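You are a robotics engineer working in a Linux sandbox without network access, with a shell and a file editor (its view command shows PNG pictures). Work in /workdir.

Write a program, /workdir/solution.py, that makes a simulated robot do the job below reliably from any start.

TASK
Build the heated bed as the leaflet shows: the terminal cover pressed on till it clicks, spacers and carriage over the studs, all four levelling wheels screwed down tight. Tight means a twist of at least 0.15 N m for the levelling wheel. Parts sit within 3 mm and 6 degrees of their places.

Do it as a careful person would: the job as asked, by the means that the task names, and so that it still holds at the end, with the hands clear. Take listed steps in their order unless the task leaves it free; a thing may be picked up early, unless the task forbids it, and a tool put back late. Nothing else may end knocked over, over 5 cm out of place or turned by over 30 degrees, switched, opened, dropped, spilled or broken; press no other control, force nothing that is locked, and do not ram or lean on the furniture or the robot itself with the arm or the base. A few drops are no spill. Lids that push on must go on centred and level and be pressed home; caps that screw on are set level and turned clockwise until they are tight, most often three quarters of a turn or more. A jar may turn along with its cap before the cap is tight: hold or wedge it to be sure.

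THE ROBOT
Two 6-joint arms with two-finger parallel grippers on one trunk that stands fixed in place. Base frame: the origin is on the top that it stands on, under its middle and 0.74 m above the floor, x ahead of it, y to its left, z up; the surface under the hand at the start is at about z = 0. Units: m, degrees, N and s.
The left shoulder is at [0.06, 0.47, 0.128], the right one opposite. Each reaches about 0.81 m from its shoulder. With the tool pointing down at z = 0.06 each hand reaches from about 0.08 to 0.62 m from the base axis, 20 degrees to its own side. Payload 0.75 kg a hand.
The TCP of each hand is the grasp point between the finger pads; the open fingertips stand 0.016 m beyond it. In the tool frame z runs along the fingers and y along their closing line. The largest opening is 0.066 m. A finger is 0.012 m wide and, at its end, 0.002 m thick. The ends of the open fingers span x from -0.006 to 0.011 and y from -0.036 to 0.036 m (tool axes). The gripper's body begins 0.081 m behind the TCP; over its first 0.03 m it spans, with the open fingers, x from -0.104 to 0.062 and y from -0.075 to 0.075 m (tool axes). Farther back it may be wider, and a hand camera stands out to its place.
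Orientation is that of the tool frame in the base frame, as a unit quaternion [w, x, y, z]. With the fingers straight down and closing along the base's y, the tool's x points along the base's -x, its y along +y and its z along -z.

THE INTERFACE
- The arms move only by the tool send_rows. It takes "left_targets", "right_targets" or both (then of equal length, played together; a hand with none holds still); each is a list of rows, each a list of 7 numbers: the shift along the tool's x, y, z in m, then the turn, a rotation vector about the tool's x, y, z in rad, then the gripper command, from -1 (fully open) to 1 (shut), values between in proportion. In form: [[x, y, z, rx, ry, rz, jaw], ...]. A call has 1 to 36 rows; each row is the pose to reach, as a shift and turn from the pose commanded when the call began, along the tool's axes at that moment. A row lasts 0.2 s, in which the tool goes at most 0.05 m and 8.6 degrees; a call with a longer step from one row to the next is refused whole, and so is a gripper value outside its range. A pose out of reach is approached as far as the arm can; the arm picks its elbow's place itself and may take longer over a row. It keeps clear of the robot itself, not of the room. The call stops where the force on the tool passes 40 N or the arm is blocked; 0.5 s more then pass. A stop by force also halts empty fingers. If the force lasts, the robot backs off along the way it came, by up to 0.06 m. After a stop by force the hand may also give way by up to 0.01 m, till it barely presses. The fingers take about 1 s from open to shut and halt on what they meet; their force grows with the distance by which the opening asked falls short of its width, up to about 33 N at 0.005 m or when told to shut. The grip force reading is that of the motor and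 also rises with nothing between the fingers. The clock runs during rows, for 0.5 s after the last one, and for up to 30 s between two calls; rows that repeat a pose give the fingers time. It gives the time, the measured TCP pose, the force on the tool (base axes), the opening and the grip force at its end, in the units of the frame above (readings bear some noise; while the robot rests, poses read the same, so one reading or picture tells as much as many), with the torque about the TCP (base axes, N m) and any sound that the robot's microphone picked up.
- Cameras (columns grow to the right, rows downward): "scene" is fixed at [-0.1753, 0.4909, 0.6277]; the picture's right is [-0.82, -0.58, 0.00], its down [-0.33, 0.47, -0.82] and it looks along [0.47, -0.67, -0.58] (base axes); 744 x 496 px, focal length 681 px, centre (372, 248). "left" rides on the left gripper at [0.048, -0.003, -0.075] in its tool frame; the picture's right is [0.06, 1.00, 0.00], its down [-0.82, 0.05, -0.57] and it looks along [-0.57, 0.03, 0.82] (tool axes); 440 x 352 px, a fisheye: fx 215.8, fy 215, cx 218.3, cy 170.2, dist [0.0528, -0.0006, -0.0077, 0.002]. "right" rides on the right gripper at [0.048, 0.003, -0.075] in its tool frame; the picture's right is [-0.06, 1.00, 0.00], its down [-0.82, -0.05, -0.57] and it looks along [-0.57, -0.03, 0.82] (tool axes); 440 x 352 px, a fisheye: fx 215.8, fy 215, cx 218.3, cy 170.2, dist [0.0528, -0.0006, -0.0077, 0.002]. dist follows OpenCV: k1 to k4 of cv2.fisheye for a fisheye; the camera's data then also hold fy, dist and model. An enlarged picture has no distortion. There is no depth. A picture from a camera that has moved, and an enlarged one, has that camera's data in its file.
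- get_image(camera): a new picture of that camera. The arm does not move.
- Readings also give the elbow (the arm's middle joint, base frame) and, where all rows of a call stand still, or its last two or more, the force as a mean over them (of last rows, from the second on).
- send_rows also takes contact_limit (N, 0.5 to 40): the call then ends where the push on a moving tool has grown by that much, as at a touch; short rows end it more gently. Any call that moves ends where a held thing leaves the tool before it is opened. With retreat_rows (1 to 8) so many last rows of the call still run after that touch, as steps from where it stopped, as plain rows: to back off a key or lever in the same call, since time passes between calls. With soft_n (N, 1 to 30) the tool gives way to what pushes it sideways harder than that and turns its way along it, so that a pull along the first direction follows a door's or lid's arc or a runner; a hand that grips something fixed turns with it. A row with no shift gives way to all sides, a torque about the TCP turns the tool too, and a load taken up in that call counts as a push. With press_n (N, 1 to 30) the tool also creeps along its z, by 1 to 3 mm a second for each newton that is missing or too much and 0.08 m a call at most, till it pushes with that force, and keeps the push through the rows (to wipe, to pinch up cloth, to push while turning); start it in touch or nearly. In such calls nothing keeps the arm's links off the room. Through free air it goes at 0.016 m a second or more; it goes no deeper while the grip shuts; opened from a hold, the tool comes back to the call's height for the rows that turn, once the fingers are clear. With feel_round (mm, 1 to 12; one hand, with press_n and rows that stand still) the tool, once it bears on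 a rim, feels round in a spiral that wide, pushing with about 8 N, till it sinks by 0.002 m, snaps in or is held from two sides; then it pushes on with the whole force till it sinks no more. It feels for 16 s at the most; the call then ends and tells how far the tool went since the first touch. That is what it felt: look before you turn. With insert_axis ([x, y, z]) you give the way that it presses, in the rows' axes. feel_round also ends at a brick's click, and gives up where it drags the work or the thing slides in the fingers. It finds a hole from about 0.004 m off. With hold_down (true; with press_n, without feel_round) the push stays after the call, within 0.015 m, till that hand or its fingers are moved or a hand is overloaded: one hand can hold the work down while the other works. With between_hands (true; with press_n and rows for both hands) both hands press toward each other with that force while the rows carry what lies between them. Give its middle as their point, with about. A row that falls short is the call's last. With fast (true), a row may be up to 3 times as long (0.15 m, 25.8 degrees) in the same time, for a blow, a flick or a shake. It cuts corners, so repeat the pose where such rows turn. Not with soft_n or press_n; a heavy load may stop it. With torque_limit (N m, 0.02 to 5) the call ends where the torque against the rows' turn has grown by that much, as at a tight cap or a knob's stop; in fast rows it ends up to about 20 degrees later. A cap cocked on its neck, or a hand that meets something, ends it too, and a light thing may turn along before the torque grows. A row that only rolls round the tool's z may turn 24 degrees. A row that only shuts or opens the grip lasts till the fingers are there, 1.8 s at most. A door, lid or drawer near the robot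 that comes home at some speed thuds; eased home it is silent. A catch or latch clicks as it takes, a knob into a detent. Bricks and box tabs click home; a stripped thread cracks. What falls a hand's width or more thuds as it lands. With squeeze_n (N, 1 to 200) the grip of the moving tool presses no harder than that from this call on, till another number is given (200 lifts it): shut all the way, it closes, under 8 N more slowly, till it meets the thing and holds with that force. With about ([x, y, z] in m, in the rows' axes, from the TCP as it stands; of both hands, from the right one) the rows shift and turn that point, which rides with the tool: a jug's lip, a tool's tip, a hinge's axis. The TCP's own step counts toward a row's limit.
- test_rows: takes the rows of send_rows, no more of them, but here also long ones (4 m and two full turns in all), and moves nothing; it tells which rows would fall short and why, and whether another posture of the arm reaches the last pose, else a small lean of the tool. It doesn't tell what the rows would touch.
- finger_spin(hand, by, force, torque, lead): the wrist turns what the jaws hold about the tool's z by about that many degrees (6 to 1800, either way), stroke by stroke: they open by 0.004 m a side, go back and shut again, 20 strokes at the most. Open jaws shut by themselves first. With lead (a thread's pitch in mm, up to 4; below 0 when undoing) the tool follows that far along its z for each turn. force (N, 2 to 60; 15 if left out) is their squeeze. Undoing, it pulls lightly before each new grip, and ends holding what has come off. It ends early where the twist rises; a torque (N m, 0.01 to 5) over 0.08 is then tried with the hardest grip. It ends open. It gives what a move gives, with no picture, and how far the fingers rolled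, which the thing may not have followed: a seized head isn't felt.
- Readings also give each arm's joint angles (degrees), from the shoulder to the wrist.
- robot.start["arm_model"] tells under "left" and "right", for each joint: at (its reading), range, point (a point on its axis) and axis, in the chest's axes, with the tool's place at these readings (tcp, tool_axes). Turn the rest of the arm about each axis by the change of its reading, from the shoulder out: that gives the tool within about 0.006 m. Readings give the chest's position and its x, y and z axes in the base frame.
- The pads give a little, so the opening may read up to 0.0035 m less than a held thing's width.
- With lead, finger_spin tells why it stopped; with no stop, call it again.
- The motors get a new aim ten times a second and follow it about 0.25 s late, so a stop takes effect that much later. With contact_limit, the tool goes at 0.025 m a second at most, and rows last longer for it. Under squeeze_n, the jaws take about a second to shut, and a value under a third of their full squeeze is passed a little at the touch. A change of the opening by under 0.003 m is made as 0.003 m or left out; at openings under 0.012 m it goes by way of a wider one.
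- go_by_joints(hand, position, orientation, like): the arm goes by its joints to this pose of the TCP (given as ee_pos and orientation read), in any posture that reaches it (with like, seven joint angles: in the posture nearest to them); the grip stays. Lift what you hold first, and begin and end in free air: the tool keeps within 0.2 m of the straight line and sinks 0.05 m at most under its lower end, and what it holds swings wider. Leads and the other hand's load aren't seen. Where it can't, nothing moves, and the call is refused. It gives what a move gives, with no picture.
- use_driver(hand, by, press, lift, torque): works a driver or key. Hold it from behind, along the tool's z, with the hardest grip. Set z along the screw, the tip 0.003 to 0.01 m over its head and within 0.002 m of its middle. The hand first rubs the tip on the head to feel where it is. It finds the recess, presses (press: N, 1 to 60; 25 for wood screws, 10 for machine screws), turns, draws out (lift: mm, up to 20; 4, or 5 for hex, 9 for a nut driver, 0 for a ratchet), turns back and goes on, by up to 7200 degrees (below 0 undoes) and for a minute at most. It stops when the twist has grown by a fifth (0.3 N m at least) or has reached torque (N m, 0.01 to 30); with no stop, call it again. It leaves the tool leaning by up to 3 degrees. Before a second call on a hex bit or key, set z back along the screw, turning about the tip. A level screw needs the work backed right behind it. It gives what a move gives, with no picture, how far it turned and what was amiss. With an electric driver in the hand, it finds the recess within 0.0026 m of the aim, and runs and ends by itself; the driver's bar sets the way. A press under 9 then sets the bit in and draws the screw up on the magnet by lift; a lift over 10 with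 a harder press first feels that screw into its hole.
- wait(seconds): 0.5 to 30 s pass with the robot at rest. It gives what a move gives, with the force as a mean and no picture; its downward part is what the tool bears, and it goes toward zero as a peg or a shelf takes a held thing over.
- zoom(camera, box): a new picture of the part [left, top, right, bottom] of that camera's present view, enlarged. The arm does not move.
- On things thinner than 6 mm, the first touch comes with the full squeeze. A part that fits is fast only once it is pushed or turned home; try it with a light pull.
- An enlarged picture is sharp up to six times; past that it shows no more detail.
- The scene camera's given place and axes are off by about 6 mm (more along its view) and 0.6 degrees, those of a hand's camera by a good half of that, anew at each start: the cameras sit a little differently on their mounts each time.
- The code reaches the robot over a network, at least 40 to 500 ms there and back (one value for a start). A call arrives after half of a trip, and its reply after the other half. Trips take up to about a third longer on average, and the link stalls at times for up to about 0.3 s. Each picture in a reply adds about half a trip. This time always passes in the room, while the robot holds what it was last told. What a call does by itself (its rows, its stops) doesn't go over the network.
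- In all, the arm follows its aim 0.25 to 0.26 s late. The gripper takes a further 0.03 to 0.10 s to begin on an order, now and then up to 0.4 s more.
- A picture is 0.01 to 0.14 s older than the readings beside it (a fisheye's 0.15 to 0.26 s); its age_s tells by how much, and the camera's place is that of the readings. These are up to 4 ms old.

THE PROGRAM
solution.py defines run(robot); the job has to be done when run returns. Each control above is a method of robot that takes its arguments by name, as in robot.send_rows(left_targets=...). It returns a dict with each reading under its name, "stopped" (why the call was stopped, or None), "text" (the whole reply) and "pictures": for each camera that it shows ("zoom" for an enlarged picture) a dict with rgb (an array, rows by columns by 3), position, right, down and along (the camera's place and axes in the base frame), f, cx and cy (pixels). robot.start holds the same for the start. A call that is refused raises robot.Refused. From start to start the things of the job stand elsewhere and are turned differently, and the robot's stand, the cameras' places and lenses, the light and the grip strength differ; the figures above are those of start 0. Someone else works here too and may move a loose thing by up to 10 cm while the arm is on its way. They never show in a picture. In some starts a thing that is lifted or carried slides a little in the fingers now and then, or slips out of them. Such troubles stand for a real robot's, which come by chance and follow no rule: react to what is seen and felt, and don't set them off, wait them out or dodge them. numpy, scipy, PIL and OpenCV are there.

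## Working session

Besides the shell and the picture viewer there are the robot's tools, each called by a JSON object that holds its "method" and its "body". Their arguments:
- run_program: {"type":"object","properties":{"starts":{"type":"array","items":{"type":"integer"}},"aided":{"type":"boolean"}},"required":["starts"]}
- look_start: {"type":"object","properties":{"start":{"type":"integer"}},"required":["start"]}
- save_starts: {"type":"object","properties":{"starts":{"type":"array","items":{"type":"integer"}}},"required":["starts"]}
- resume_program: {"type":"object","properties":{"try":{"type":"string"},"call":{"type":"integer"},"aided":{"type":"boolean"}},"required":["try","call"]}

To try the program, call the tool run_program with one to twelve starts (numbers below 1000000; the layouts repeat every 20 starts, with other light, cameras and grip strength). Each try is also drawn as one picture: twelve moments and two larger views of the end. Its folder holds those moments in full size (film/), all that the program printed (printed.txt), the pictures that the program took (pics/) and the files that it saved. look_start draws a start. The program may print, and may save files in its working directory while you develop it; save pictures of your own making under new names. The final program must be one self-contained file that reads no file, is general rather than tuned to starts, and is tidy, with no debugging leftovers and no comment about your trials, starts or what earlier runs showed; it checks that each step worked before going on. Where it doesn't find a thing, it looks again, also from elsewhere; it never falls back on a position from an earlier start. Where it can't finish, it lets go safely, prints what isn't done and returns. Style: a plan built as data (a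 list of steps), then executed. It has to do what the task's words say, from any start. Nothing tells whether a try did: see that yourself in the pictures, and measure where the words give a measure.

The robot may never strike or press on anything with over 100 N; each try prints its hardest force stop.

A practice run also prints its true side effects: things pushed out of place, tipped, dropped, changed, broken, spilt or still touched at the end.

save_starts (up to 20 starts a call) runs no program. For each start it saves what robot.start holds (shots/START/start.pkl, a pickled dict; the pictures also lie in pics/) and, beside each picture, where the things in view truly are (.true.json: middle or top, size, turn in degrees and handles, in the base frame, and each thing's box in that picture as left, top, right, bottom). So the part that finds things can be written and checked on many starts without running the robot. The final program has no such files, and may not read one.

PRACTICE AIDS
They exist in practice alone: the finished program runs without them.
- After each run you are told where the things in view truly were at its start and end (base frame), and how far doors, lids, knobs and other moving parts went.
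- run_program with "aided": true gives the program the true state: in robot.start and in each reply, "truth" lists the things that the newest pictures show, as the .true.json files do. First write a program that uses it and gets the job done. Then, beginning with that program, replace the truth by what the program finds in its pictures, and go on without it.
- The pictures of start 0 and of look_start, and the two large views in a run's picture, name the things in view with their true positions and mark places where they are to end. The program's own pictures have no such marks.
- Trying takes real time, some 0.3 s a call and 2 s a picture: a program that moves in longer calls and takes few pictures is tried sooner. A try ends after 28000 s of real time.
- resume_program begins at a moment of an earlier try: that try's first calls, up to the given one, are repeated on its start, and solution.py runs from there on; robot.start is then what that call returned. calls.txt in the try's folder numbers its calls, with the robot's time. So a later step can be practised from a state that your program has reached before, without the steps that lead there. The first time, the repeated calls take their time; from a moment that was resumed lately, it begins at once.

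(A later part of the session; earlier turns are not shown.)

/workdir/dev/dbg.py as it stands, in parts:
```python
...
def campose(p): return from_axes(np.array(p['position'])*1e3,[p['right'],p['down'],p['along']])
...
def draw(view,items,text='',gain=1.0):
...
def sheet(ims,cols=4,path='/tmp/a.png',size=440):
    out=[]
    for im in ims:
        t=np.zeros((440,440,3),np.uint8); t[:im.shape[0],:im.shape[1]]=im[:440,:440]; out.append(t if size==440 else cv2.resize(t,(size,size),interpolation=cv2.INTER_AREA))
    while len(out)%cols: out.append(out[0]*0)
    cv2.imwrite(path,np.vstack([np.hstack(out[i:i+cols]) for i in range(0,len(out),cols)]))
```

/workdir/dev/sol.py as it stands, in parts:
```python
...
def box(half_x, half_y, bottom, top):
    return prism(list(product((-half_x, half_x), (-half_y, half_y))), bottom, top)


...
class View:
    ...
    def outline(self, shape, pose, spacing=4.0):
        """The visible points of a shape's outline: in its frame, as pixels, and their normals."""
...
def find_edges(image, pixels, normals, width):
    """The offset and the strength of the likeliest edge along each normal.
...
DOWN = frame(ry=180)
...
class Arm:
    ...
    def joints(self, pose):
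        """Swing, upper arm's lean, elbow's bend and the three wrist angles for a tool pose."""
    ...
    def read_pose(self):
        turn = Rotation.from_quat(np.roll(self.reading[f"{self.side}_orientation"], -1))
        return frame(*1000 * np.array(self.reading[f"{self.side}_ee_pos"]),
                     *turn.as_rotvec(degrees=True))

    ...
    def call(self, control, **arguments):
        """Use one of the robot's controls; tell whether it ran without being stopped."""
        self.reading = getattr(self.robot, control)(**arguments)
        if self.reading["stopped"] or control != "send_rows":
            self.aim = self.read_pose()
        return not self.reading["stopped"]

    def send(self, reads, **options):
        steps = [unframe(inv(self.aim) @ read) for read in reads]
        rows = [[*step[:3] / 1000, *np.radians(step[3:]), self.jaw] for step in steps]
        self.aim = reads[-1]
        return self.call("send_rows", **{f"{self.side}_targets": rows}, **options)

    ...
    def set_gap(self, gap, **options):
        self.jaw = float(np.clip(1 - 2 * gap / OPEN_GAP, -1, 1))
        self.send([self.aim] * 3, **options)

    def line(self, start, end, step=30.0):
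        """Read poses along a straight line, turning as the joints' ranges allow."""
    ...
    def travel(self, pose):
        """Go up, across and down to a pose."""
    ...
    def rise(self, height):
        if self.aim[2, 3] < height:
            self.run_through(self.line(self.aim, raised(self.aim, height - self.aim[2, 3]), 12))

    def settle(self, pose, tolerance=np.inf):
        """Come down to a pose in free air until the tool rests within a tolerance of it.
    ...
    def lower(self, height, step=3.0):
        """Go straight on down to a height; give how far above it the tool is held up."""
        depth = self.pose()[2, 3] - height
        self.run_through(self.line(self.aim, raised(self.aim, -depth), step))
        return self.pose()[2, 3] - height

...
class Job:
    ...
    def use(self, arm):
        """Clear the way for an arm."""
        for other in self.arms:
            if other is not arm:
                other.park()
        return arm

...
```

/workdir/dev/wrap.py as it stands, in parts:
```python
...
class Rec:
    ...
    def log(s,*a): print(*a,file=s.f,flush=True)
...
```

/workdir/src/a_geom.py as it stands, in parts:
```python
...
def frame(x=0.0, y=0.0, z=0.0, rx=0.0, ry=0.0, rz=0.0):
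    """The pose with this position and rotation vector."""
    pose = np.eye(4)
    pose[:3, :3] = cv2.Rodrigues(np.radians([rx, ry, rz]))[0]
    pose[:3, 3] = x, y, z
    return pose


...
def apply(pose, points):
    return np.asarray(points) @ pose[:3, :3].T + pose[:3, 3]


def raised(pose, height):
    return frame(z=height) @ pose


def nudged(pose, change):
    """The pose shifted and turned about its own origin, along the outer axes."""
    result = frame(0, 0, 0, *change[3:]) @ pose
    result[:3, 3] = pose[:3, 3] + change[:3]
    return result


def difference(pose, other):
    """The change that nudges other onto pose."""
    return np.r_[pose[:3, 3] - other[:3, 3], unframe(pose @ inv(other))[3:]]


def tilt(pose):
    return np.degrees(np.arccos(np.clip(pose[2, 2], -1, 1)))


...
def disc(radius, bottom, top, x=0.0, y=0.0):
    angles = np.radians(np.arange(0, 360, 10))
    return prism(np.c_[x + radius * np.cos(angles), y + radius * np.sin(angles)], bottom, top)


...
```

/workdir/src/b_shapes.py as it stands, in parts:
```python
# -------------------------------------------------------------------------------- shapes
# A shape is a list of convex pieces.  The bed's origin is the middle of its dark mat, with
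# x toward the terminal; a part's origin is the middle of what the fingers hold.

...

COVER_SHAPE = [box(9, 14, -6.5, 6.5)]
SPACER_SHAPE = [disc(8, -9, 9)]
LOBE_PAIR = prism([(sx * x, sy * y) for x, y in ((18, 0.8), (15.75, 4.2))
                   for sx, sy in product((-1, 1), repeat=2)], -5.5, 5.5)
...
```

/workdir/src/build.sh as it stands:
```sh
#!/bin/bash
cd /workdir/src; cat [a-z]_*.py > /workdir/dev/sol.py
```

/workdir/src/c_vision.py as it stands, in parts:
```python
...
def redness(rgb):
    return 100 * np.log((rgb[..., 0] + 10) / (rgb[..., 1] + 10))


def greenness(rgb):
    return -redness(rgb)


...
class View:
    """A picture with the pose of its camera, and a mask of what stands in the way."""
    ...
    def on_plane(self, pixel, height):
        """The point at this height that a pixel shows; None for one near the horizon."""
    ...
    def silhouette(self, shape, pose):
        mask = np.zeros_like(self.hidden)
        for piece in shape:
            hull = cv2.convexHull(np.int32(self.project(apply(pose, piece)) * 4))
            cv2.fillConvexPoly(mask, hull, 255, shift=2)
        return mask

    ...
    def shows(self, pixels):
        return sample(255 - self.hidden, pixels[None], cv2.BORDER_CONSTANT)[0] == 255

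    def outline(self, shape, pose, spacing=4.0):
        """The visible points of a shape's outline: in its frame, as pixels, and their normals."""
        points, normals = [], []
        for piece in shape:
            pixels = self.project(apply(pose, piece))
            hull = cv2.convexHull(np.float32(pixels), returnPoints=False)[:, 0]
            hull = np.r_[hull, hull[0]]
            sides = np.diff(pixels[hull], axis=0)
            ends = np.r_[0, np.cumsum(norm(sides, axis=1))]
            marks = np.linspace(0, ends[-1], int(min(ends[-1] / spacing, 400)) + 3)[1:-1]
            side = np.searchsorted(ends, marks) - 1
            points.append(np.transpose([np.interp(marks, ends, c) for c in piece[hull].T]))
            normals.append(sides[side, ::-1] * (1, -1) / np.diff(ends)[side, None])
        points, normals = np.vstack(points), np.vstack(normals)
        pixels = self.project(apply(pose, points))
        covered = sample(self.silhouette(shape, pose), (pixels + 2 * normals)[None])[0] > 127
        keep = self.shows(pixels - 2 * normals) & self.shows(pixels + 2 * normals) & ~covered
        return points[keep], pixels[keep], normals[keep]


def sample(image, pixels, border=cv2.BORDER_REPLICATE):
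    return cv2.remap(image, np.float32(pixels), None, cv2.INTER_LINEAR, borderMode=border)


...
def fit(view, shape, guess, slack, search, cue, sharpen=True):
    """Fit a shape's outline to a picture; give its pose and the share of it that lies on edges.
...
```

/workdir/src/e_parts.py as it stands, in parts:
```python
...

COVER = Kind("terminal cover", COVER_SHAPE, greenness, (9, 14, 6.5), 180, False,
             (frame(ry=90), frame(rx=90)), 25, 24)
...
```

View /tmp/a.png

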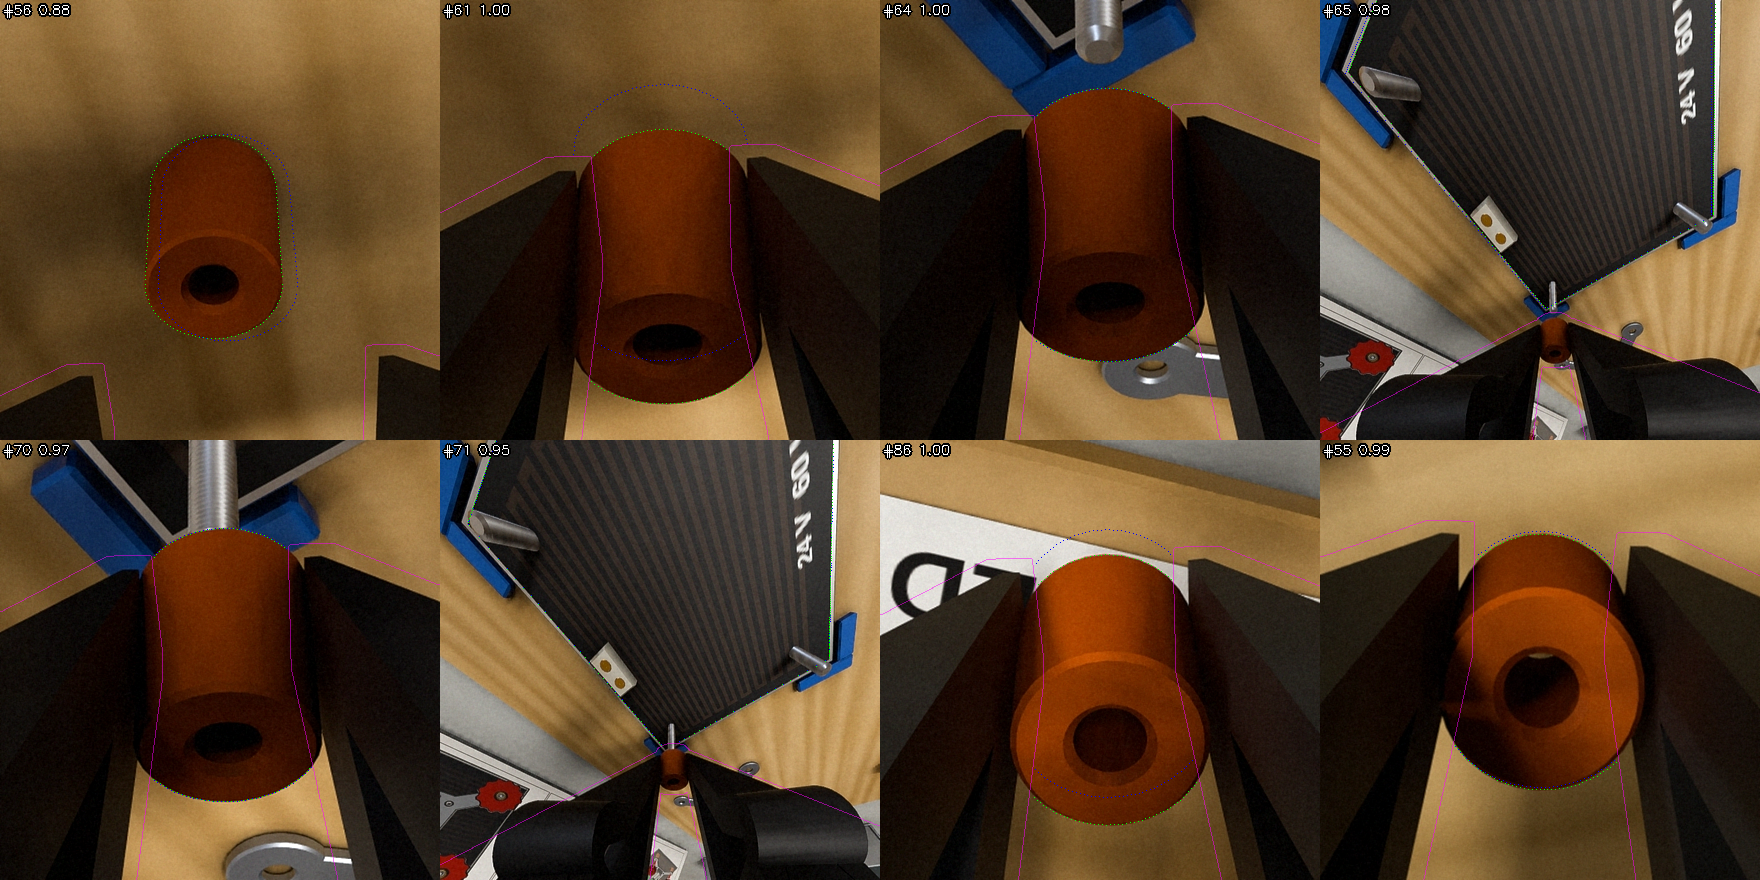

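```bash
cd /workdir; python - <<'E'
import re
p='src/b_shapes.py'; s=open(p).read()
s=s.replace('''COVER_SHAPE = [box(9, 14, -6.5, 6.5)]
SPACER_SHAPE = [disc(8, -9, 9)]
''','''COVER_BOX = box(9, 14, -6.5, 6.5)
COVER_SHAPE = [COVER_BOX[side * COVER_BOX[:, axis] > 0] for axis in range(3) for side in (1, -1)]
SPACER_SHAPE = [np.r_[disc(7.5, -9, 9), disc(8, -8.5, 8.5)]]
''').replace('''# A shape is a list of convex pieces.  The bed's origin is the middle of its dark mat, with
# x toward the terminal; a part's origin is the middle of what the fingers hold.''',
'''# A shape is a list of convex pieces, or of a box's faces.  The bed's origin is the middle of
# its dark mat, with x toward the terminal; a part's is the middle of what the fingers hold.''')
open(p,'w').write(s)
p='src/c_vision.py'; s=open(p).read()
s=s.replace('''def greenness(rgb):
    return -redness(rgb)
''','''def shades(rgb):
    return 40 * np.log(rgb + 20)
''')
s=s.replace('''        points, normals = [], []
        for piece in shape:
            pixels''','''        faceted = len(shape[0]) == 4
        if faceted:
            eye = apply(inv(pose), self.camera[:3, 3])
            shape = [face for face in shape if (0.6 * eye - face[0]) @ face.mean(axis=0) > 0]
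        points, normals = [], []
        for piece in shape:
            pixels''')
s=s.replace('''        covered = sample(self.silhouette(shape, pose), (pixels + 2 * normals)[None])[0] > 127
        keep = self.shows(pixels - 2 * normals) & self.shows(pixels + 2 * normals) & ~covered
''','''        keep = self.shows(pixels - 2 * normals) & self.shows(pixels + 2 * normals)
        if not faceted:
            keep &= sample(self.silhouette(shape, pose), (pixels + 2 * normals)[None])[0] < 128
''')
open(p,'w').write(s)
p='src/e_parts.py'; s=open(p).read()
s=s.replace('COVER_SHAPE, greenness','COVER_SHAPE, shades')
open(p,'w').write(s)
E
cp src/build.sh .; ./build.sh; cat > /tmp/t.py <<'E'
import sys,json,time; sys.path.insert(0,'/workdir/dev')
from dbg import *
def load(f):
    p=json.load(open(f+'.json')); p['rgb']=cv2.imread(f+'.png')[...,::-1]; return View(p,campose(p))
ims=[]
for st,z in ((8,9),(1,16.5)):
  for n in (44,48,51,53,56):
    v=load(f'runs/010_start{st}/pics/0{n}_zoom')
    m=(redness(cv2.GaussianBlur(v.rgb,(0,0),2))<-20); px=np.argwhere(m).mean(0)[::-1]
    P=v.on_plane(px,z)
    gs=[frame(*P,rz=y)@t for t in (np.eye(4),)+COVER.tipped for y in range(0,180,20)]
    t0=time.time()
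    fs=[fit(v,COVER_SHAPE,g,(5,5,4,1,1,20),4,shades) for g in gs]
    t1=time.time()
    f2=[fit(v,COVER_SHAPE,f[0],(5,5,4,20,20,20),3,shades) for f in fs]
    b=max(fs,key=lambda f:f[1]); b2=max(f2,key=lambda f:f[1])
    print(st,n,f'{t1-t0:.1f}s',[[round(f[1],2) for f in sorted(fs[i:i+9],key=lambda f:-f[1])[:3]] for i in(0,9,18)],round(b[0][2,3],1),round(tilt(b[0])),'|',[round(max(f[1] for f in f2[i:i+9]),2) for i in (0,9,18)],round(b2[0][2,3],1),round(tilt(b2[0])))
    ims.append(draw(v,[(COVER_SHAPE,b[0],(0,0,255)),(COVER_SHAPE,b2[0],(255,255,255))],f'{b[1]:.2f} {b2[1]:.2f}',1.3))
sheet(ims,5,size=330)
for st,ns in ((8,(61,64,70,86)),(1,(55,))):
  for n in ns:
    v,res=pickle.load(open(f'runs/010_start{st}/fits/00{n}.pkl','rb')); v.rgb=v.rgb.astype(np.float32)
    g=res[0][2]
    for i in range(3):
        g,sc=fit(v,SPACER_SHAPE,g,(2,1,2,1,2,2),2.5,redness); print(n,g[:3,3],round(180-tilt(g),1),round(sc,2),end=' | ')
    print()
E
python /tmp/t.py | sed 's/np.float64//g'
```

```text
8 44 1.2s [[(0.35), (0.29), (0.28)], [(0.93), (0.93), (0.31)], [(0.51), (0.51), (0.51)]] 7.4 91 | [(0.69), (0.93), (0.65)] 7.2 91
8 48 1.4s [[(0.67), (0.46), (0.44)], [(0.92), (0.92), (0.47)], [(0.53), (0.5), (0.5)]] 8.4 92 | [(0.68), (0.94), (0.58)] 8.2 92
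8 51 1.5s [[(0.66), (0.65), (0.63)], [(0.94), (0.94), (0.94)], [(0.57), (0.53), (0.52)]] 4.7 91 | [(0.78), (0.94), (0.6)] 4.7 91
8 53 1.3s [[(0.59), (0.43), (0.36)], [(0.77), (0.77), (0.77)], [(0.5), (0.49), (0.49)]] 8.2 91 | [(0.68), (0.87), (0.59)] 7.9 92
8 56 1.5s [[(0.74), (0.74), (0.74)], [(0.68), (0.68), (0.68)], [(0.55), (0.55), (0.33)]] 11.0 1 | [(0.88), (1.0), (0.55)] 9.0 93
1 44 1.0s [[(0.98), (0.97), (0.97)], [(0.79), (0.37), (0.36)], [(0.5), (0.48), (0.4)]] 16.6 2 | [(0.98), (0.8), (0.53)] 15.9 3
1 48 1.4s [[(1.0), (1.0), (1.0)], [(0.75), (0.74), (0.74)], [(0.26), (0.25), (0.24)]] 17.4 1 | [(1.0), (0.78), (0.27)] 17.4 2
1 51 1.4s [[(0.41), (0.41), (0.24)], [(0.2), (0.18), (0.15)], [(0.39), (0.38), (0.31)]] 18.2 0 | [(0.41), (0.34), (0.44)] 18.0 88
1 53 1.4s [[(0.99), (0.99), (0.99)], [(0.54), (0.43), (0.42)], [(0.33), (0.33), (0.33)]] 16.8 2 | [(0.99), (0.75), (0.38)] 16.7 2
1 56 1.4s [[(0.96), (0.95), (0.95)], [(0.56), (0.53), (0.52)], [(0.59), (0.58), (0.52)]] 14.8 2 | [(0.95), (0.64), (0.62)] 14.8 2
61 [ 2.51 -0.06  9.13] 17.1 1.0 | 61 [ 2.67 -0.06  8.93] 15.5 1.0 | 61 [ 2.78 -0.06  8.78] 14.4 1.0 | 
64 [ 2.76 -0.05  8.76] 15.2 0.99 | 64 [ 2.88 -0.04  8.6 ] 14.1 1.0 | 64 [ 2.94 -0.03  8.51] 13.6 0.99 | 
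70 [ 2.79 -0.05  8.73] 14.5 1.0 | 70 [ 2.83 -0.05  8.67] 14.2 1.0 | 70 [ 2.86 -0.04  8.62] 13.9 1.0 | 
86 [ 2.05 -0.12  7.43] 0.4 1.0 | 86 [ 2.21 -0.13  7.16] 0.9 0.99 | 86 [ 2.3  -0.12  7.01] 1.2 0.95 | 
55 [2.08 0.05 8.73] 9.5 0.99 | 55 [1.83 0.11 9.11] 8.9 0.96 | 55 [1.58 0.12 9.51] 8.2 0.9 | 
```

View /tmp/a.png

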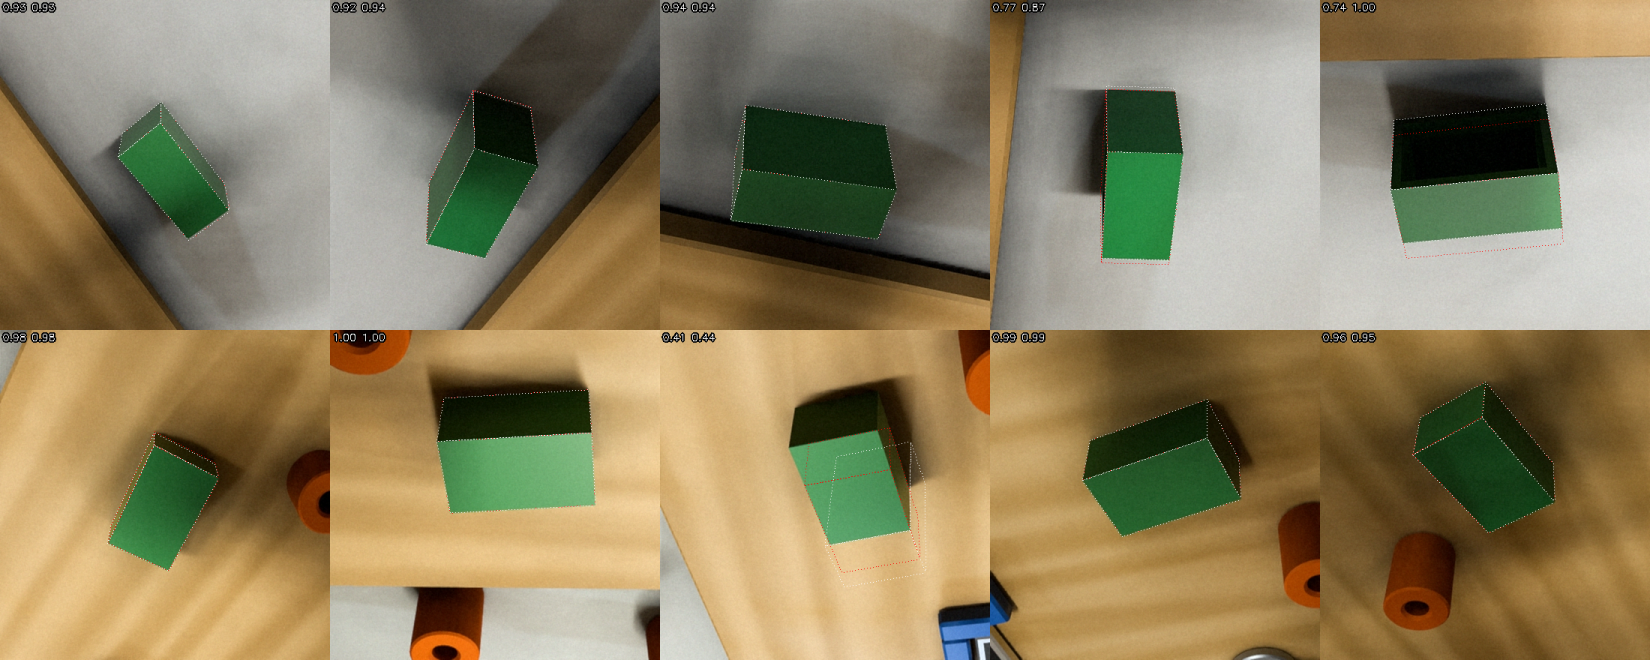

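```bash
cd /workdir; cat > /tmp/t.py <<'E'
import sys,json,time; sys.path.insert(0,'/workdir/dev')
from dbg import *
def resid(v,shape,T):
    pts,px,nr=v.outline(shape,T); o,s=find_edges(v.rgb,px,nr,2.0); k=s>np.percentile(s,20); return np.sqrt(np.mean(np.minimum(o[k]**2,1.5)))
for st,ns in ((8,(50,56,78,81)),(1,(47,50))):
  for n in ns:
    v,res=pickle.load(open(f'runs/010_start{st}/fits/00{n}.pkl','rb')); v.rgb=v.rgb.astype(np.float32)
    g=max(res,key=lambda r:r[0][1])[0][0]; out=[]
    for c in (0,.2,.35,.5,.65,.8):
        sh=[np.r_[disc(8-c,-9,9),disc(8,-9+c,9-c)]]
        T,sc=fit(v,sh,g,(4,4,4,.3,.3,.3),1,redness); out.append(f'{resid(v,sh,T):.2f}/{T[2,3]:.1f}')
    print(st,n,*out)
for st,ns in ((8,(61,64,70,86)),(1,(55,))):
  for n in ns:
    v,res=pickle.load(open(f'runs/010_start{st}/fits/00{n}.pkl','rb')); v.rgb=v.rgb.astype(np.float32)
    g=res[0][0][0]; out=[]; v.hidden=cv2.erode(v.hidden,np.ones((1,55),np.uint8))
    for c in (0,.2,.35,.5,.65,.8):
        sh=[np.r_[disc(8-c,-9,9),disc(8,-9+c,9-c)]]
        T,sc=fit(v,sh,g,(4,1,4,.3,8,.3),1,redness); out.append(f'{resid(v,sh,T):.2f}/{T[0,3]:.1f},{T[2,3]:.1f},{180-tilt(T):.0f}')
    print(st,n,*out)
E
python /tmp/t.py
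```

```text
8 50 0.30/18.4 0.22/19.2 0.19/19.8 0.18/20.3 0.18/20.7 0.21/21.3
8 56 0.47/17.0 0.34/17.7 0.39/17.6 0.30/18.0 0.36/18.5 0.56/18.4
8 78 0.31/18.1 0.27/18.6 0.26/19.0 0.27/19.4 0.27/19.8 0.29/20.2
8 81 0.46/18.2 0.28/18.4 0.22/18.6 0.21/18.9 0.26/19.1 0.42/19.3
1 47 0.22/17.7 0.15/18.4 0.12/18.9 0.11/19.3 0.13/19.8 0.18/20.3
1 50 0.28/18.2 0.28/18.5 0.28/18.7 0.29/18.9 0.31/19.1 0.35/19.3
8 61 0.48/1.6,10.9,14 0.48/2.3,9.8,13 0.46/2.7,9.1,12 0.49/3.2,8.2,11 0.52/3.6,7.4,10 0.53/4.3,6.3,9
8 64 0.50/1.8,10.7,13 0.50/2.3,9.7,13 0.50/2.7,9.0,12 0.48/3.2,8.2,12 0.48/3.6,7.4,11 0.53/4.1,6.6,10
8 70 0.55/1.7,10.7,13 0.55/2.3,9.7,12 0.52/2.7,9.0,12 0.51/3.1,8.2,11 0.47/3.5,7.5,11 0.52/3.9,6.9,11
8 86 0.68/1.0,9.3,0 0.71/1.4,8.6,0 0.74/1.5,8.3,1 0.78/1.7,7.9,1 0.81/2.0,7.4,2 0.78/2.4,6.8,2
1 55 0.60/-1.0,14.1,4 0.68/-0.6,13.5,4 0.75/-0.5,13.2,4 0.79/-0.5,13.1,4 0.81/0.5,11.3,5 0.82/0.8,10.7,5
```

```bash
cd /workdir; sed -n '/^#5[5-9] /p;/^#6[0-3] /p;/^#7[0-7] /p;/^#8[2-6] /p' runs/010_start8/log.txt | cut -c1-200
```

```text
#55 t=129 send_rows R8 [299.5  89.8  59.4] F [1.1 1.4 2.7] Tz 0.02 gap 30.0 0.0
#56 zoom camera=right box=[181, 60, 253, 148]
#57 t=131 send_rows R8 [302.3  89.3  47.8] F [0.8 2.3 3.4] Tz -0.05 gap 30.0 0.1
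#58 t=133 send_rows R6 [302.5  89.1  30.3] F [0.  0.8 1.7] Tz -0.07 gap 30.0 0.1
#59 t=135 send_rows R3 squeeze_n=12 [301.7  87.7  26.6] F [-2.3 -4.7  0.4] Tz -0.07 gap 14.8 9.8
#60 t=136 send_rows R3 [299.3  83.1  40.4] F [-0.8 -0.5 -4.1] Tz 0.08 gap 14.8 10.8
#61 zoom camera=right box=[189, 103, 251, 183]
#62 t=139 send_rows R9 [391.6 -21.7  87.7] F [ 7.5 10.   0.4] Tz 0.06 gap 14.8 9.7
#63 t=141 send_rows R8 [391.2 -21.6  79.6] F [1.1 2.3 2.9] Tz -0.06 gap 14.8 9.9
#70 zoom camera=right box=[188, 110, 252, 191]
#71 zoom camera=right box=[44, 0, 382, 140]
#72 t=152 send_rows R4 [392.6 -19.1  57.5] F [1.6 1.7 2.8] Tz -0.07 gap 15.2 11.4
#73 t=155 send_rows R9 [392.7 -19.8  33.4] F [2.1 2.9 2.9] Tz -0.01 gap 15.2 11.2
#74 t=156 send_rows R3 [392.1 -20.4  33.1] F [-1.9 -2.7 -0.8] Tz 0.02 gap 30.4 0.0
#75 t=158 send_rows R4 [387.3 -26.   54.1] F [-0.9 -0.2 -3.4] Tz 0.04 gap 30.4 0.0
#76 t=160 send_rows R8 [244.4 -38.3  89.7] F [ 3.7  9.4 -0.1] Tz 0.05 gap 30.4 0.0
#77 get_image camera=right
#82 t=169 send_rows R8 [241.1 -35.4  48.4] F [0.2 1.8 3. ] Tz -0.1 gap 30.4 0.1
#83 t=171 send_rows R7 [241.4 -35.   29.8] F [0.5 1.8 3.5] Tz -0.06 gap 30.4 0.1
#84 t=173 send_rows R3 squeeze_n=12 [240.7 -36.4  26.7] F [-0.5  1.6  3.1] Tz -0.04 gap 14.8 9.8
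#85 t=174 send_rows R3 [238.1 -42.9  48.1] F [-0.6  0.1 -2.8] Tz 0.04 gap 14.8 9.6
#86 zoom camera=right box=[187, 110, 252, 189]
```

```bash
cd /workdir; ls runs/009_start0; sed -n 1,40p runs/009_start0/printed.txt | cut -c1-170; sed -n 1,12p runs/009_start0/log.txt | cut -c1-170; sed -n '/^#5[0-5] /p' runs/010_start1/log.txt | cut -c1-200; grep -n -i "squeeze\|R3 " runs/007_start1/log.txt | head -20 | cut -c1-200
```

```text
calls.txt
data.pkl
film
film.png
log.txt
pics
printed.txt
solution.py
#1 t=1 send_rows {'left_targets': 2} [304.  180.5 270.9] F [-2.2  1.4 -1. ] Tz 0.02 gap 65.9 0.2 left joints allow a turn about the tool's z of: [220.0, -120.0]
#2 t=4 send_rows {'left_targets': 13} [281.4 358.6 251.4] F [ 3.9 -2.9  2.8] Tz 0.09 gap 65.9 0.0 left joints allow a turn about the tool's z of: [200.0, -140.0]
#3 t=9 send_rows {'right_targets': 20} [ 308.2 -105.1   90.7] F [1.  2.3 2.4] Tz -0.05 gap 65.9 0.1 right joints allow a turn about the tool's z of: [210.0, -140.0]
#4 t=10 send_rows {'right_targets': 1} [ 307. -107.   87.] F [-4.2 -4.7  0.2] Tz -0.08 gap 65.9 0.1 right joints allow a turn about the tool's z of: [210.0, -140.0]
#5 t=11 send_rows {'right_targets': 1} [ 307.1 -106.7   86.6] F [-3.2 -3.8  1.4] Tz -0.02 gap 65.9 0.0 right joints allow a turn about the tool's z of: [210.0, -140.0]
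#6 t=12 send_rows {'right_targets': 1} [ 307.2 -106.7   84.9] F [-3.8 -4.3 -0.6] Tz 0.03 gap 65.9 0.1 right joints allow a turn about the tool's z of: [210.0, -140.0]
#7 t=13 send_rows {'right_targets': 1} [ 307.2 -106.6   84.4] F [-3.7 -5.6 -0.2] Tz 0.09 gap 65.9 0.1 right joints allow a turn about the tool's z of: [210.0, -140.0]
#8 t=14 send_rows {'right_targets': 1} [ 307.7 -106.    83.1] F [-3.9 -7.4 -0.2] Tz 0.11 gap 65.9 0.1 right joints allow a turn about the tool's z of: [210.0, -140.0]
#9 t=15 send_rows {'right_targets': 1} [ 306.3 -105.2   82.3] F [-4.3 -6.7  0. ] Tz 0.0 gap 65.9 0.0 right joints allow a turn about the tool's z of: [210.0, -140.0]
#10 t=16 send_rows {'right_targets': 1} [ 306.6 -104.5   81. ] F [-5.4 -6.7 -0.7] Tz 0.02 gap 65.9 0.0 right joints allow a turn about the tool's z of: [210.0, -140.0]
#11 t=17 send_rows {'right_targets': 1} [ 306.6 -104.3   81.1] F [-4.5 -8.  -0.4] Tz 0.08 gap 65.9 0.0 right joints allow a turn about the tool's z of: [210.0, -140.0]
#12 t=18 send_rows {'right_targets': 1} [ 305.7 -103.7   80.1] F [-3.1 -7.3 -1.4] Tz 0.08 gap 65.9 0.1 right joints allow a turn about the tool's z of: [210.0, -140.0]
#50 zoom camera=left box=[179, 85, 250, 158]
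#51 t=108 send_rows L8 [306.1  88.9  48.9] F [ 1.8 -1.6  2.5] Tz 0.0 gap 30.0 0.1
#52 t=110 send_rows L7 [306.1  88.4  27.4] F [ 0.7 -1.6  3.2] Tz 0.05 gap 30.0 0.0
#53 t=112 send_rows L3 squeeze_n=12 [305.8  89.6  27.4] F [ 3.  -2.7  8.9] Tz -0.08 gap 14.7 9.8
#54 t=114 send_rows L3 [301.7  94.2  46.9] F [ 1.   0.5 -4. ] Tz -0.04 gap 14.6 9.5
#55 zoom camera=left box=[181, 107, 252, 188]grep: runs/007_start1/log.txt: No such file or directory
```

```bash
cd /workdir; cat > solution.py <<'E'
import sys; sys.path.insert(0,'/workdir/dev')
from wrap import *
def run(robot):
    R=Rec(robot); J=Job(R); arm=J.arms[0]; J.use(arm)
    def show(tag): R.log(f'{tag:14s}',difference(arm.read_pose(),arm.aim),'F',np.array(arm.reading['right_wrist_force']),'t',arm.reading['clock'])
    def wait(t):
        aim=arm.aim; arm.call('wait',seconds=t); arm.aim=aim; show(f'wait{t}')
    def pic():
        p=R.get_image(camera='right')['pictures']['right']; R.log('   pic',difference(campose(p)@inv(arm.mount),arm.aim))
    from dbg import campose
    for P in (frame(300,-100,120)@DOWN,frame(390,-30,120,rz=40)@frame(ry=-15)@DOWN):
        arm.travel(raised(P,30)); show('travel'); pic(); wait(.5); wait(1)
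        arm.settle(P); show('settle'); pic(); wait(.5); wait(2)
        arm.send([arm.aim]); show('still1'); arm.send([arm.aim]*3); show('still3')
        arm.settle(P); show('settle'); arm.send([arm.aim]); show('still1'); wait(.5)
        arm.settle(P); show('settle'); arm.lower(100); show('lower'); wait(.5); arm.set_gap(30); show('gap'); arm.set_gap(60); show('gap')
        arm.settle(P); show('settle'); arm.lower(100); show('lower'); arm.set_gap(30,squeeze_n=12); show('gap sq'); wait(1); arm.set_gap(60); show('gap')
        arm.settle(P); show('settle'); arm.send(arm.line(arm.aim,raised(arm.aim,-20),3)+[raised(arm.aim,-20)]*4); show('lower+still'); wait(1); arm.set_gap(30); show('gap')
        arm.rise(arm.aim[2,3]+10); show('rise10'); arm.rise(arm.aim[2,3]+10); show('rise10'); wait(1)
E
```

```text
(no output)
```

{"method": "run_program", "body": {"starts": [0], "aided": true}}

```text
start 0: the program ran to its end; ended at 110 s after 61 calls; force stops 0; side effects: none; picture: runs/011_start0/film.png
truly, at the start (base frame, m): silicone spacer middle [0.289, 0.156, 0.019], turned 175.0 degrees; silicone spacer middle [0.236, -0.041, 0.019], turned 98.0 degrees; silicone spacer middle [0.216, -0.116, 0.008], turned 90.0 degrees; silicone spacer middle [0.165, 0.115, 0.009], turned 124.0 degrees; bed carriage middle [0.415, 0.147, 0.019], turned -79.0 degrees; terminal cover middle [0.228, 0.026, 0.017], turned -166.0 degrees; levelling wheel middle [0.453, -0.069, 0.016], turned -115.0 degrees; levelling wheel middle [0.318, -0.28, 0.016], turned -67.0 degrees; levelling wheel middle [0.308, 0.1, 0.016], turned 156.0 degrees; levelling wheel middle [0.371, -0.223, 0.016], turned 82.0 degrees; heated bed middle [0.35, -0.06, 0.027], turned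 -90.0 degrees; bed kit board middle [0.35, -0.06, 0.008], turned -90.0 degrees; teal t-shirt middle [0.365, 0.423, 0.039], its own corners (two of the hem, then the upper outer ends) [[0.361, 0.343, 0.006], [0.342, 0.419, 0.005], [0.464, 0.44, 0.005], [0.292, 0.363, 0.007]], the middle of its top edge [0.418, 0.514, 0.005], 17% lying open; washing tub middle [0.375, 0.415, 0.03], turned 0.0 degrees; heated bed leaflet middle [0.617, -0.066, 0.133], turned -83.0 degrees
truly, at the end (base frame, m): silicone spacer middle [0.289, 0.156, 0.019], turned 175.0 degrees; silicone spacer middle [0.236, -0.041, 0.019], turned 98.0 degrees; silicone spacer middle [0.216, -0.116, 0.008], turned 90.0 degrees; silicone spacer middle [0.165, 0.115, 0.009], turned 124.0 degrees; bed carriage middle [0.415, 0.147, 0.019], turned -79.0 degrees; terminal cover middle [0.228, 0.026, 0.017], turned -166.0 degrees; levelling wheel middle [0.453, -0.069, 0.016], turned -115.0 degrees; levelling wheel middle [0.318, -0.28, 0.016], turned -67.0 degrees; levelling wheel middle [0.308, 0.1, 0.016], turned 156.0 degrees; levelling wheel middle [0.371, -0.223, 0.016], turned 82.0 degrees; heated bed middle [0.35, -0.06, 0.027], turned -90.0 degrees; bed kit board middle [0.35, -0.06, 0.008], turned -90.0 degrees; heated bed leaflet middle [0.617, -0.066, 0.133], turned -83.0 degrees; teal t-shirt middle [0.365, 0.423, 0.039], its own corners (two of the hem, then the upper outer ends) [[0.361, 0.343, 0.006], [0.342, 0.419, 0.005], [0.464, 0.44, 0.005], [0.292, 0.363, 0.007]], the middle of its top edge [0.418, 0.514, 0.005], 17% lying open; washing tub middle [0.375, 0.415, 0.03], turned 0.0 degrees
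```

```bash
cd /workdir; grep -v '^#' runs/011_start0/log.txt | cut -c1-130
```

```text
travel         [-0.9   3.1   1.4   0.    0.11  0.34] F [1.4 4.5 2.8] t 5.4
   pic [-1.26  2.97  1.04  0.06  0.09  0.26]
wait0.5        [-0.9   2.9   1.2   0.    0.23  0.34] F [1.8 3.7 1.7] t 6.9
wait1          [-0.9   2.6   1.    0.    0.23  0.34] F [0.9 3.4 1.5] t 8.7
settle         [-0.65  2.18  5.43  0.6  -0.05  0.11] F [-0.9  1.5  3.4] t 11.0
   pic [-0.82  1.97  5.22  0.64 -0.16 -0.  ]
wait0.5        [-0.65  1.98  5.03  0.6  -0.05  0.11] F [0.1 0.5 3. ] t 12.5
wait2          [-0.65  1.98  4.43  0.48 -0.05  0.11] F [-0.7  0.9  2.4] t 15.3
still1         [-0.65  1.88  4.23  0.48  0.07  0.11] F [ 0.1 -0.4  2. ] t 16.3
still3         [-0.65  1.78  3.93  0.48  0.07  0.11] F [-0.2 -0.5  0.8] t 17.7
settle         [-0.53  2.2   6.41  0.71 -0.16  0.11] F [-0.9  1.3  2.7] t 20.0
still1         [-0.53  2.1   6.11  0.71 -0.05  0.11] F [-0.1  0.5  3.2] t 20.9
wait0.5        [-0.63  1.9   5.61  0.71 -0.05  0.11] F [0.1 0.1 2.7] t 22.1
settle         [ 0.57  1.61  6.81  0.71 -0.16  0.23] F [1.2 0.3 3.6] t 24.5
lower          [ 0.87  1.91  6.11  0.71 -0.16  0.23] F [0.8 1.1 3.2] t 26.6
wait0.5        [ 0.77  1.71  5.71  0.59 -0.16  0.23] F [-0.1  1.4  2.9] t 27.8
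gap            [ 0.87  1.51  5.11  0.48 -0.16  0.23] F [ 0.5 -0.3  1.1] t 29.6
gap            [ 0.67  1.21  4.11  0.48 -0.28  0.23] F [-1.1 -0.9  1.1] t 31.4
settle         [-0.53  1.22  6.3   0.71 -0.27  0.45] F [0.5 1.  2.5] t 33.9
lower          [ 0.07  2.82  6.7   0.71 -0.27  0.45] F [0.7 0.5 3. ] t 36.0
gap sq         [ 0.07  2.52  3.9   0.48 -0.16  0.34] F [-0.1  1.8  1.9] t 38.9
wait1          [ 0.07  2.42  3.6   0.48 -0.05  0.34] F [0.8 1.5 2.9] t 40.6
gap            [ 0.17  2.02  2.5   0.48 -0.16  0.45] F [2.  3.5 1.6] t 42.4
settle         [-0.23  2.51  5.72  0.82 -0.28 -0.  ] F [1.1 1.2 2.8] t 45.0
lower+still    [-0.43  2.21  6.02  0.82 -0.28 -0.  ] F [0.8 1.5 3.3] t 47.9
wait1          [-0.53  2.01  5.62  0.71 -0.28 -0.  ] F [0.2 0.  3. ] t 49.7
gap            [-0.43  1.61  3.02  0.37 -0.05  0.11] F [0.3 1.  0.4] t 52.6
rise10         [-2.23 -1.19 -5.28 -0.43  0.41  0.11] F [-2.1 -2.1 -3. ] t 53.5
rise10         [-1.63 -0.59 -8.58 -0.78  0.76  0.11] F [-0.2 -0.4 -3.8] t 54.5
wait1          [-1.73 -0.29 -7.88 -0.66  0.64  0.11] F [-1.4 -1.  -3.3] t 56.2
travel         [-4.6  -0.2  -0.6  -0.01  0.44  0.12] F [-6.  -7.7 -2.5] t 59.1
   pic [-4.5  -0.33 -0.81  0.04  0.51  0.07]
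wait0.5        [-4.3  -0.1  -0.5  -0.05  0.55  0.13] F [-6.2 -8.4 -3.2] t 60.8
wait1          [-4.1   0.   -0.4  -0.01  0.44  0.12] F [-6.1 -7.2 -2.1] t 62.5
settle         [-0.89  1.8   6.02  0.52 -0.1   0.24] F [0.  1.8 2.4] t 64.9
   pic [-0.99  1.63  5.79  0.62 -0.2   0.11]
wait0.5        [-0.99  1.6   5.52  0.52 -0.1   0.24] F [-0.3  1.7  3.5] t 66.4
wait2          [-0.99  1.4   4.72  0.41 -0.13  0.18] F [0.5 0.5 2. ] t 69.1
still1         [-0.99  1.3   4.52  0.41 -0.13  0.18] F [0.5 0.6 1.7] t 70.0
still3         [-0.99  1.2   4.22  0.37 -0.02  0.19] F [-0.1  0.3  3.2] t 71.3
settle         [-2.1   1.9   2.93  0.51  0.1   0.12] F [1.3 3.4 2.2] t 73.7
still1         [-2.1   1.8   2.63  0.51  0.1   0.12] F [2.6 2.9 2.2] t 74.6
wait0.5        [-2.1   1.6   2.43  0.51  0.1   0.12] F [1.6 2.3 1.5] t 75.8
settle         [-1.11  1.99  7.63  0.76 -0.09  0.  ] F [1.4 1.1 2.7] t 78.3
lower          [-1.21  2.59  5.53  0.55  0.06  0.25] F [-0.7 -0.4  1.8] t 81.0
wait0.5        [-0.81  2.29  4.03  0.34 -0.02  0.22] F [0.5 1.5 2.3] t 82.2
gap            [-0.91  2.09  3.63  0.32 -0.02  0.33] F [0.4 0.7 2.5] t 83.8
gap            [-1.41  2.09  3.43  0.4   0.14  0.2 ] F [-1.3 -1.5  1.9] t 85.5
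settle         [-1.66  2.54  6.01  0.57  0.17  0.08] F [0.8 0.9 2.3] t 88.0
lower          [-0.66  2.94  6.61  0.59  0.04  0.33] F [0.8 1.7 3.5] t 90.1
gap sq         [-1.46  2.24  3.31  0.34  0.07  0.31] F [-0.6 -1.1  1.1] t 93.0
wait1          [-1.46  2.14  3.01  0.34  0.07  0.31] F [-0.8 -0.3  0.3] t 94.8
gap            [-1.16  1.24  2.81  0.08  0.1   0.28] F [-2.8 -3.6 -0.3] t 96.5
settle         [-0.56  2.23  6.11  0.81 -0.04  0.11] F [ 0.2 -0.4  2.8] t 99.1
lower+still    [-0.46  2.53  6.21  0.4   0.05  0.18] F [1.3 0.4 2.1] t 102.0
wait1          [-0.56  2.33  5.71  0.4   0.05  0.18] F [0.1 0.8 2.6] t 103.7
gap            [-0.46  1.23  1.81  0.16 -0.03  0.36] F [-1.9 -1.5  0.6] t 106.6
rise10         [-1.86 -1.57 -5.89 -0.64  0.54  0.18] F [-3.4 -3.8 -2.3] t 107.6
rise10         [ -2.06  -1.77 -10.69  -0.96   0.8    0.02] F [-1.2 -2.3 -3.8] t 108.5
wait1          [ -2.26  -1.47 -10.19  -0.87   0.83   0.14] F [ 0.4  0.2 -2. ] t 110.2
```

```bash
cd /workdir; cat > /tmp/t.py <<'E'
import sys; sys.path.insert(0,'/workdir/dev')
from dbg import *
n,J=pickle.load(open('/workdir/runs/010_start8/job.pkl','rb')); arm=J.arms[0]
for P,ds in ((frame(300,-100,100)@DOWN,((-0.43,2.21,6.02,0.82,-0.28,0),(-1.63,-0.59,-8.58,-0.78,0.76,0.11),(-2.23,-1.19,-5.28,-0.43,0.41,0.11),(-0.43,1.61,3.02,0.37,-0.05,0.11))),
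  (frame(390,-30,100,rz=40)@frame(ry=-15)@DOWN,((-0.46,2.53,6.21,0.4,0.05,0.18),(-2.06,-1.77,-10.69,-0.96,0.8,0.02),(-1.86,-1.57,-5.89,-0.64,0.54,0.18),(-0.46,1.23,1.81,0.16,-0.03,0.36)))):
    print(arm.joints(P), 'per 10mm down', arm.joints(raised(P,-10))-arm.joints(P))
    for d in ds: print('   aim-read',arm.joints(P)-arm.joints(nudged(P,np.array(d))))
E
python /tmp/t.py
```

```text
Traceback (most recent call last):
  File "/tmp/t.py", line 3, in <module>
    n,J=pickle.load(open('/workdir/runs/010_start8/job.pkl','rb')); arm=J.arms[0]
        ~~~~~~~~~~~^^^^^^^^^^^^^^^^^^^^^^^^^^^^^^^^^^^^^^^^^^^^^^^
AttributeError: Can't get attribute 'greenness' on <module 'sol' from '/workdir/dev/sol.py'>
```

```bash
cd /workdir; sed -i 's/^n,J=pickle.*/from types import SimpleNamespace as NS; arm=Arm(NS(start=pickle.load(open("shots\/0\/start.pkl","rb"))),"right")/' /tmp/t.py; python /tmp/t.py
```

```text
[57.   30.54 77.25 -0.   72.21 57.  ] per 10mm down [ 0.    0.61  1.07 -0.   -1.68  0.  ]
   aim-read [-0.11  0.58  0.3  -0.22 -0.05 -0.04]
   aim-read [-0.04 -0.95 -0.26 -0.22  0.14  0.14]
   aim-read [-0.11 -0.29 -0.62 -0.12  0.32  0.04]
   aim-read [-0.09  0.19  0.32 -0.17 -0.17  0.07]
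[54.45 42.37 59.37 -4.13 63.78 15.81] per 10mm down [ 0.    0.47  1.15 -0.06 -1.62  0.13]
   aim-read [-0.09  0.09  1.01 -0.35 -0.8   0.22]
   aim-read [-0.04 -0.78 -0.55 -0.09  0.08 -0.  ]
   aim-read [-0.03 -0.32 -0.46 -0.12 -0.04  0.19]
   aim-read [-0.06  0.04  0.26 -0.16 -0.13  0.35]
```

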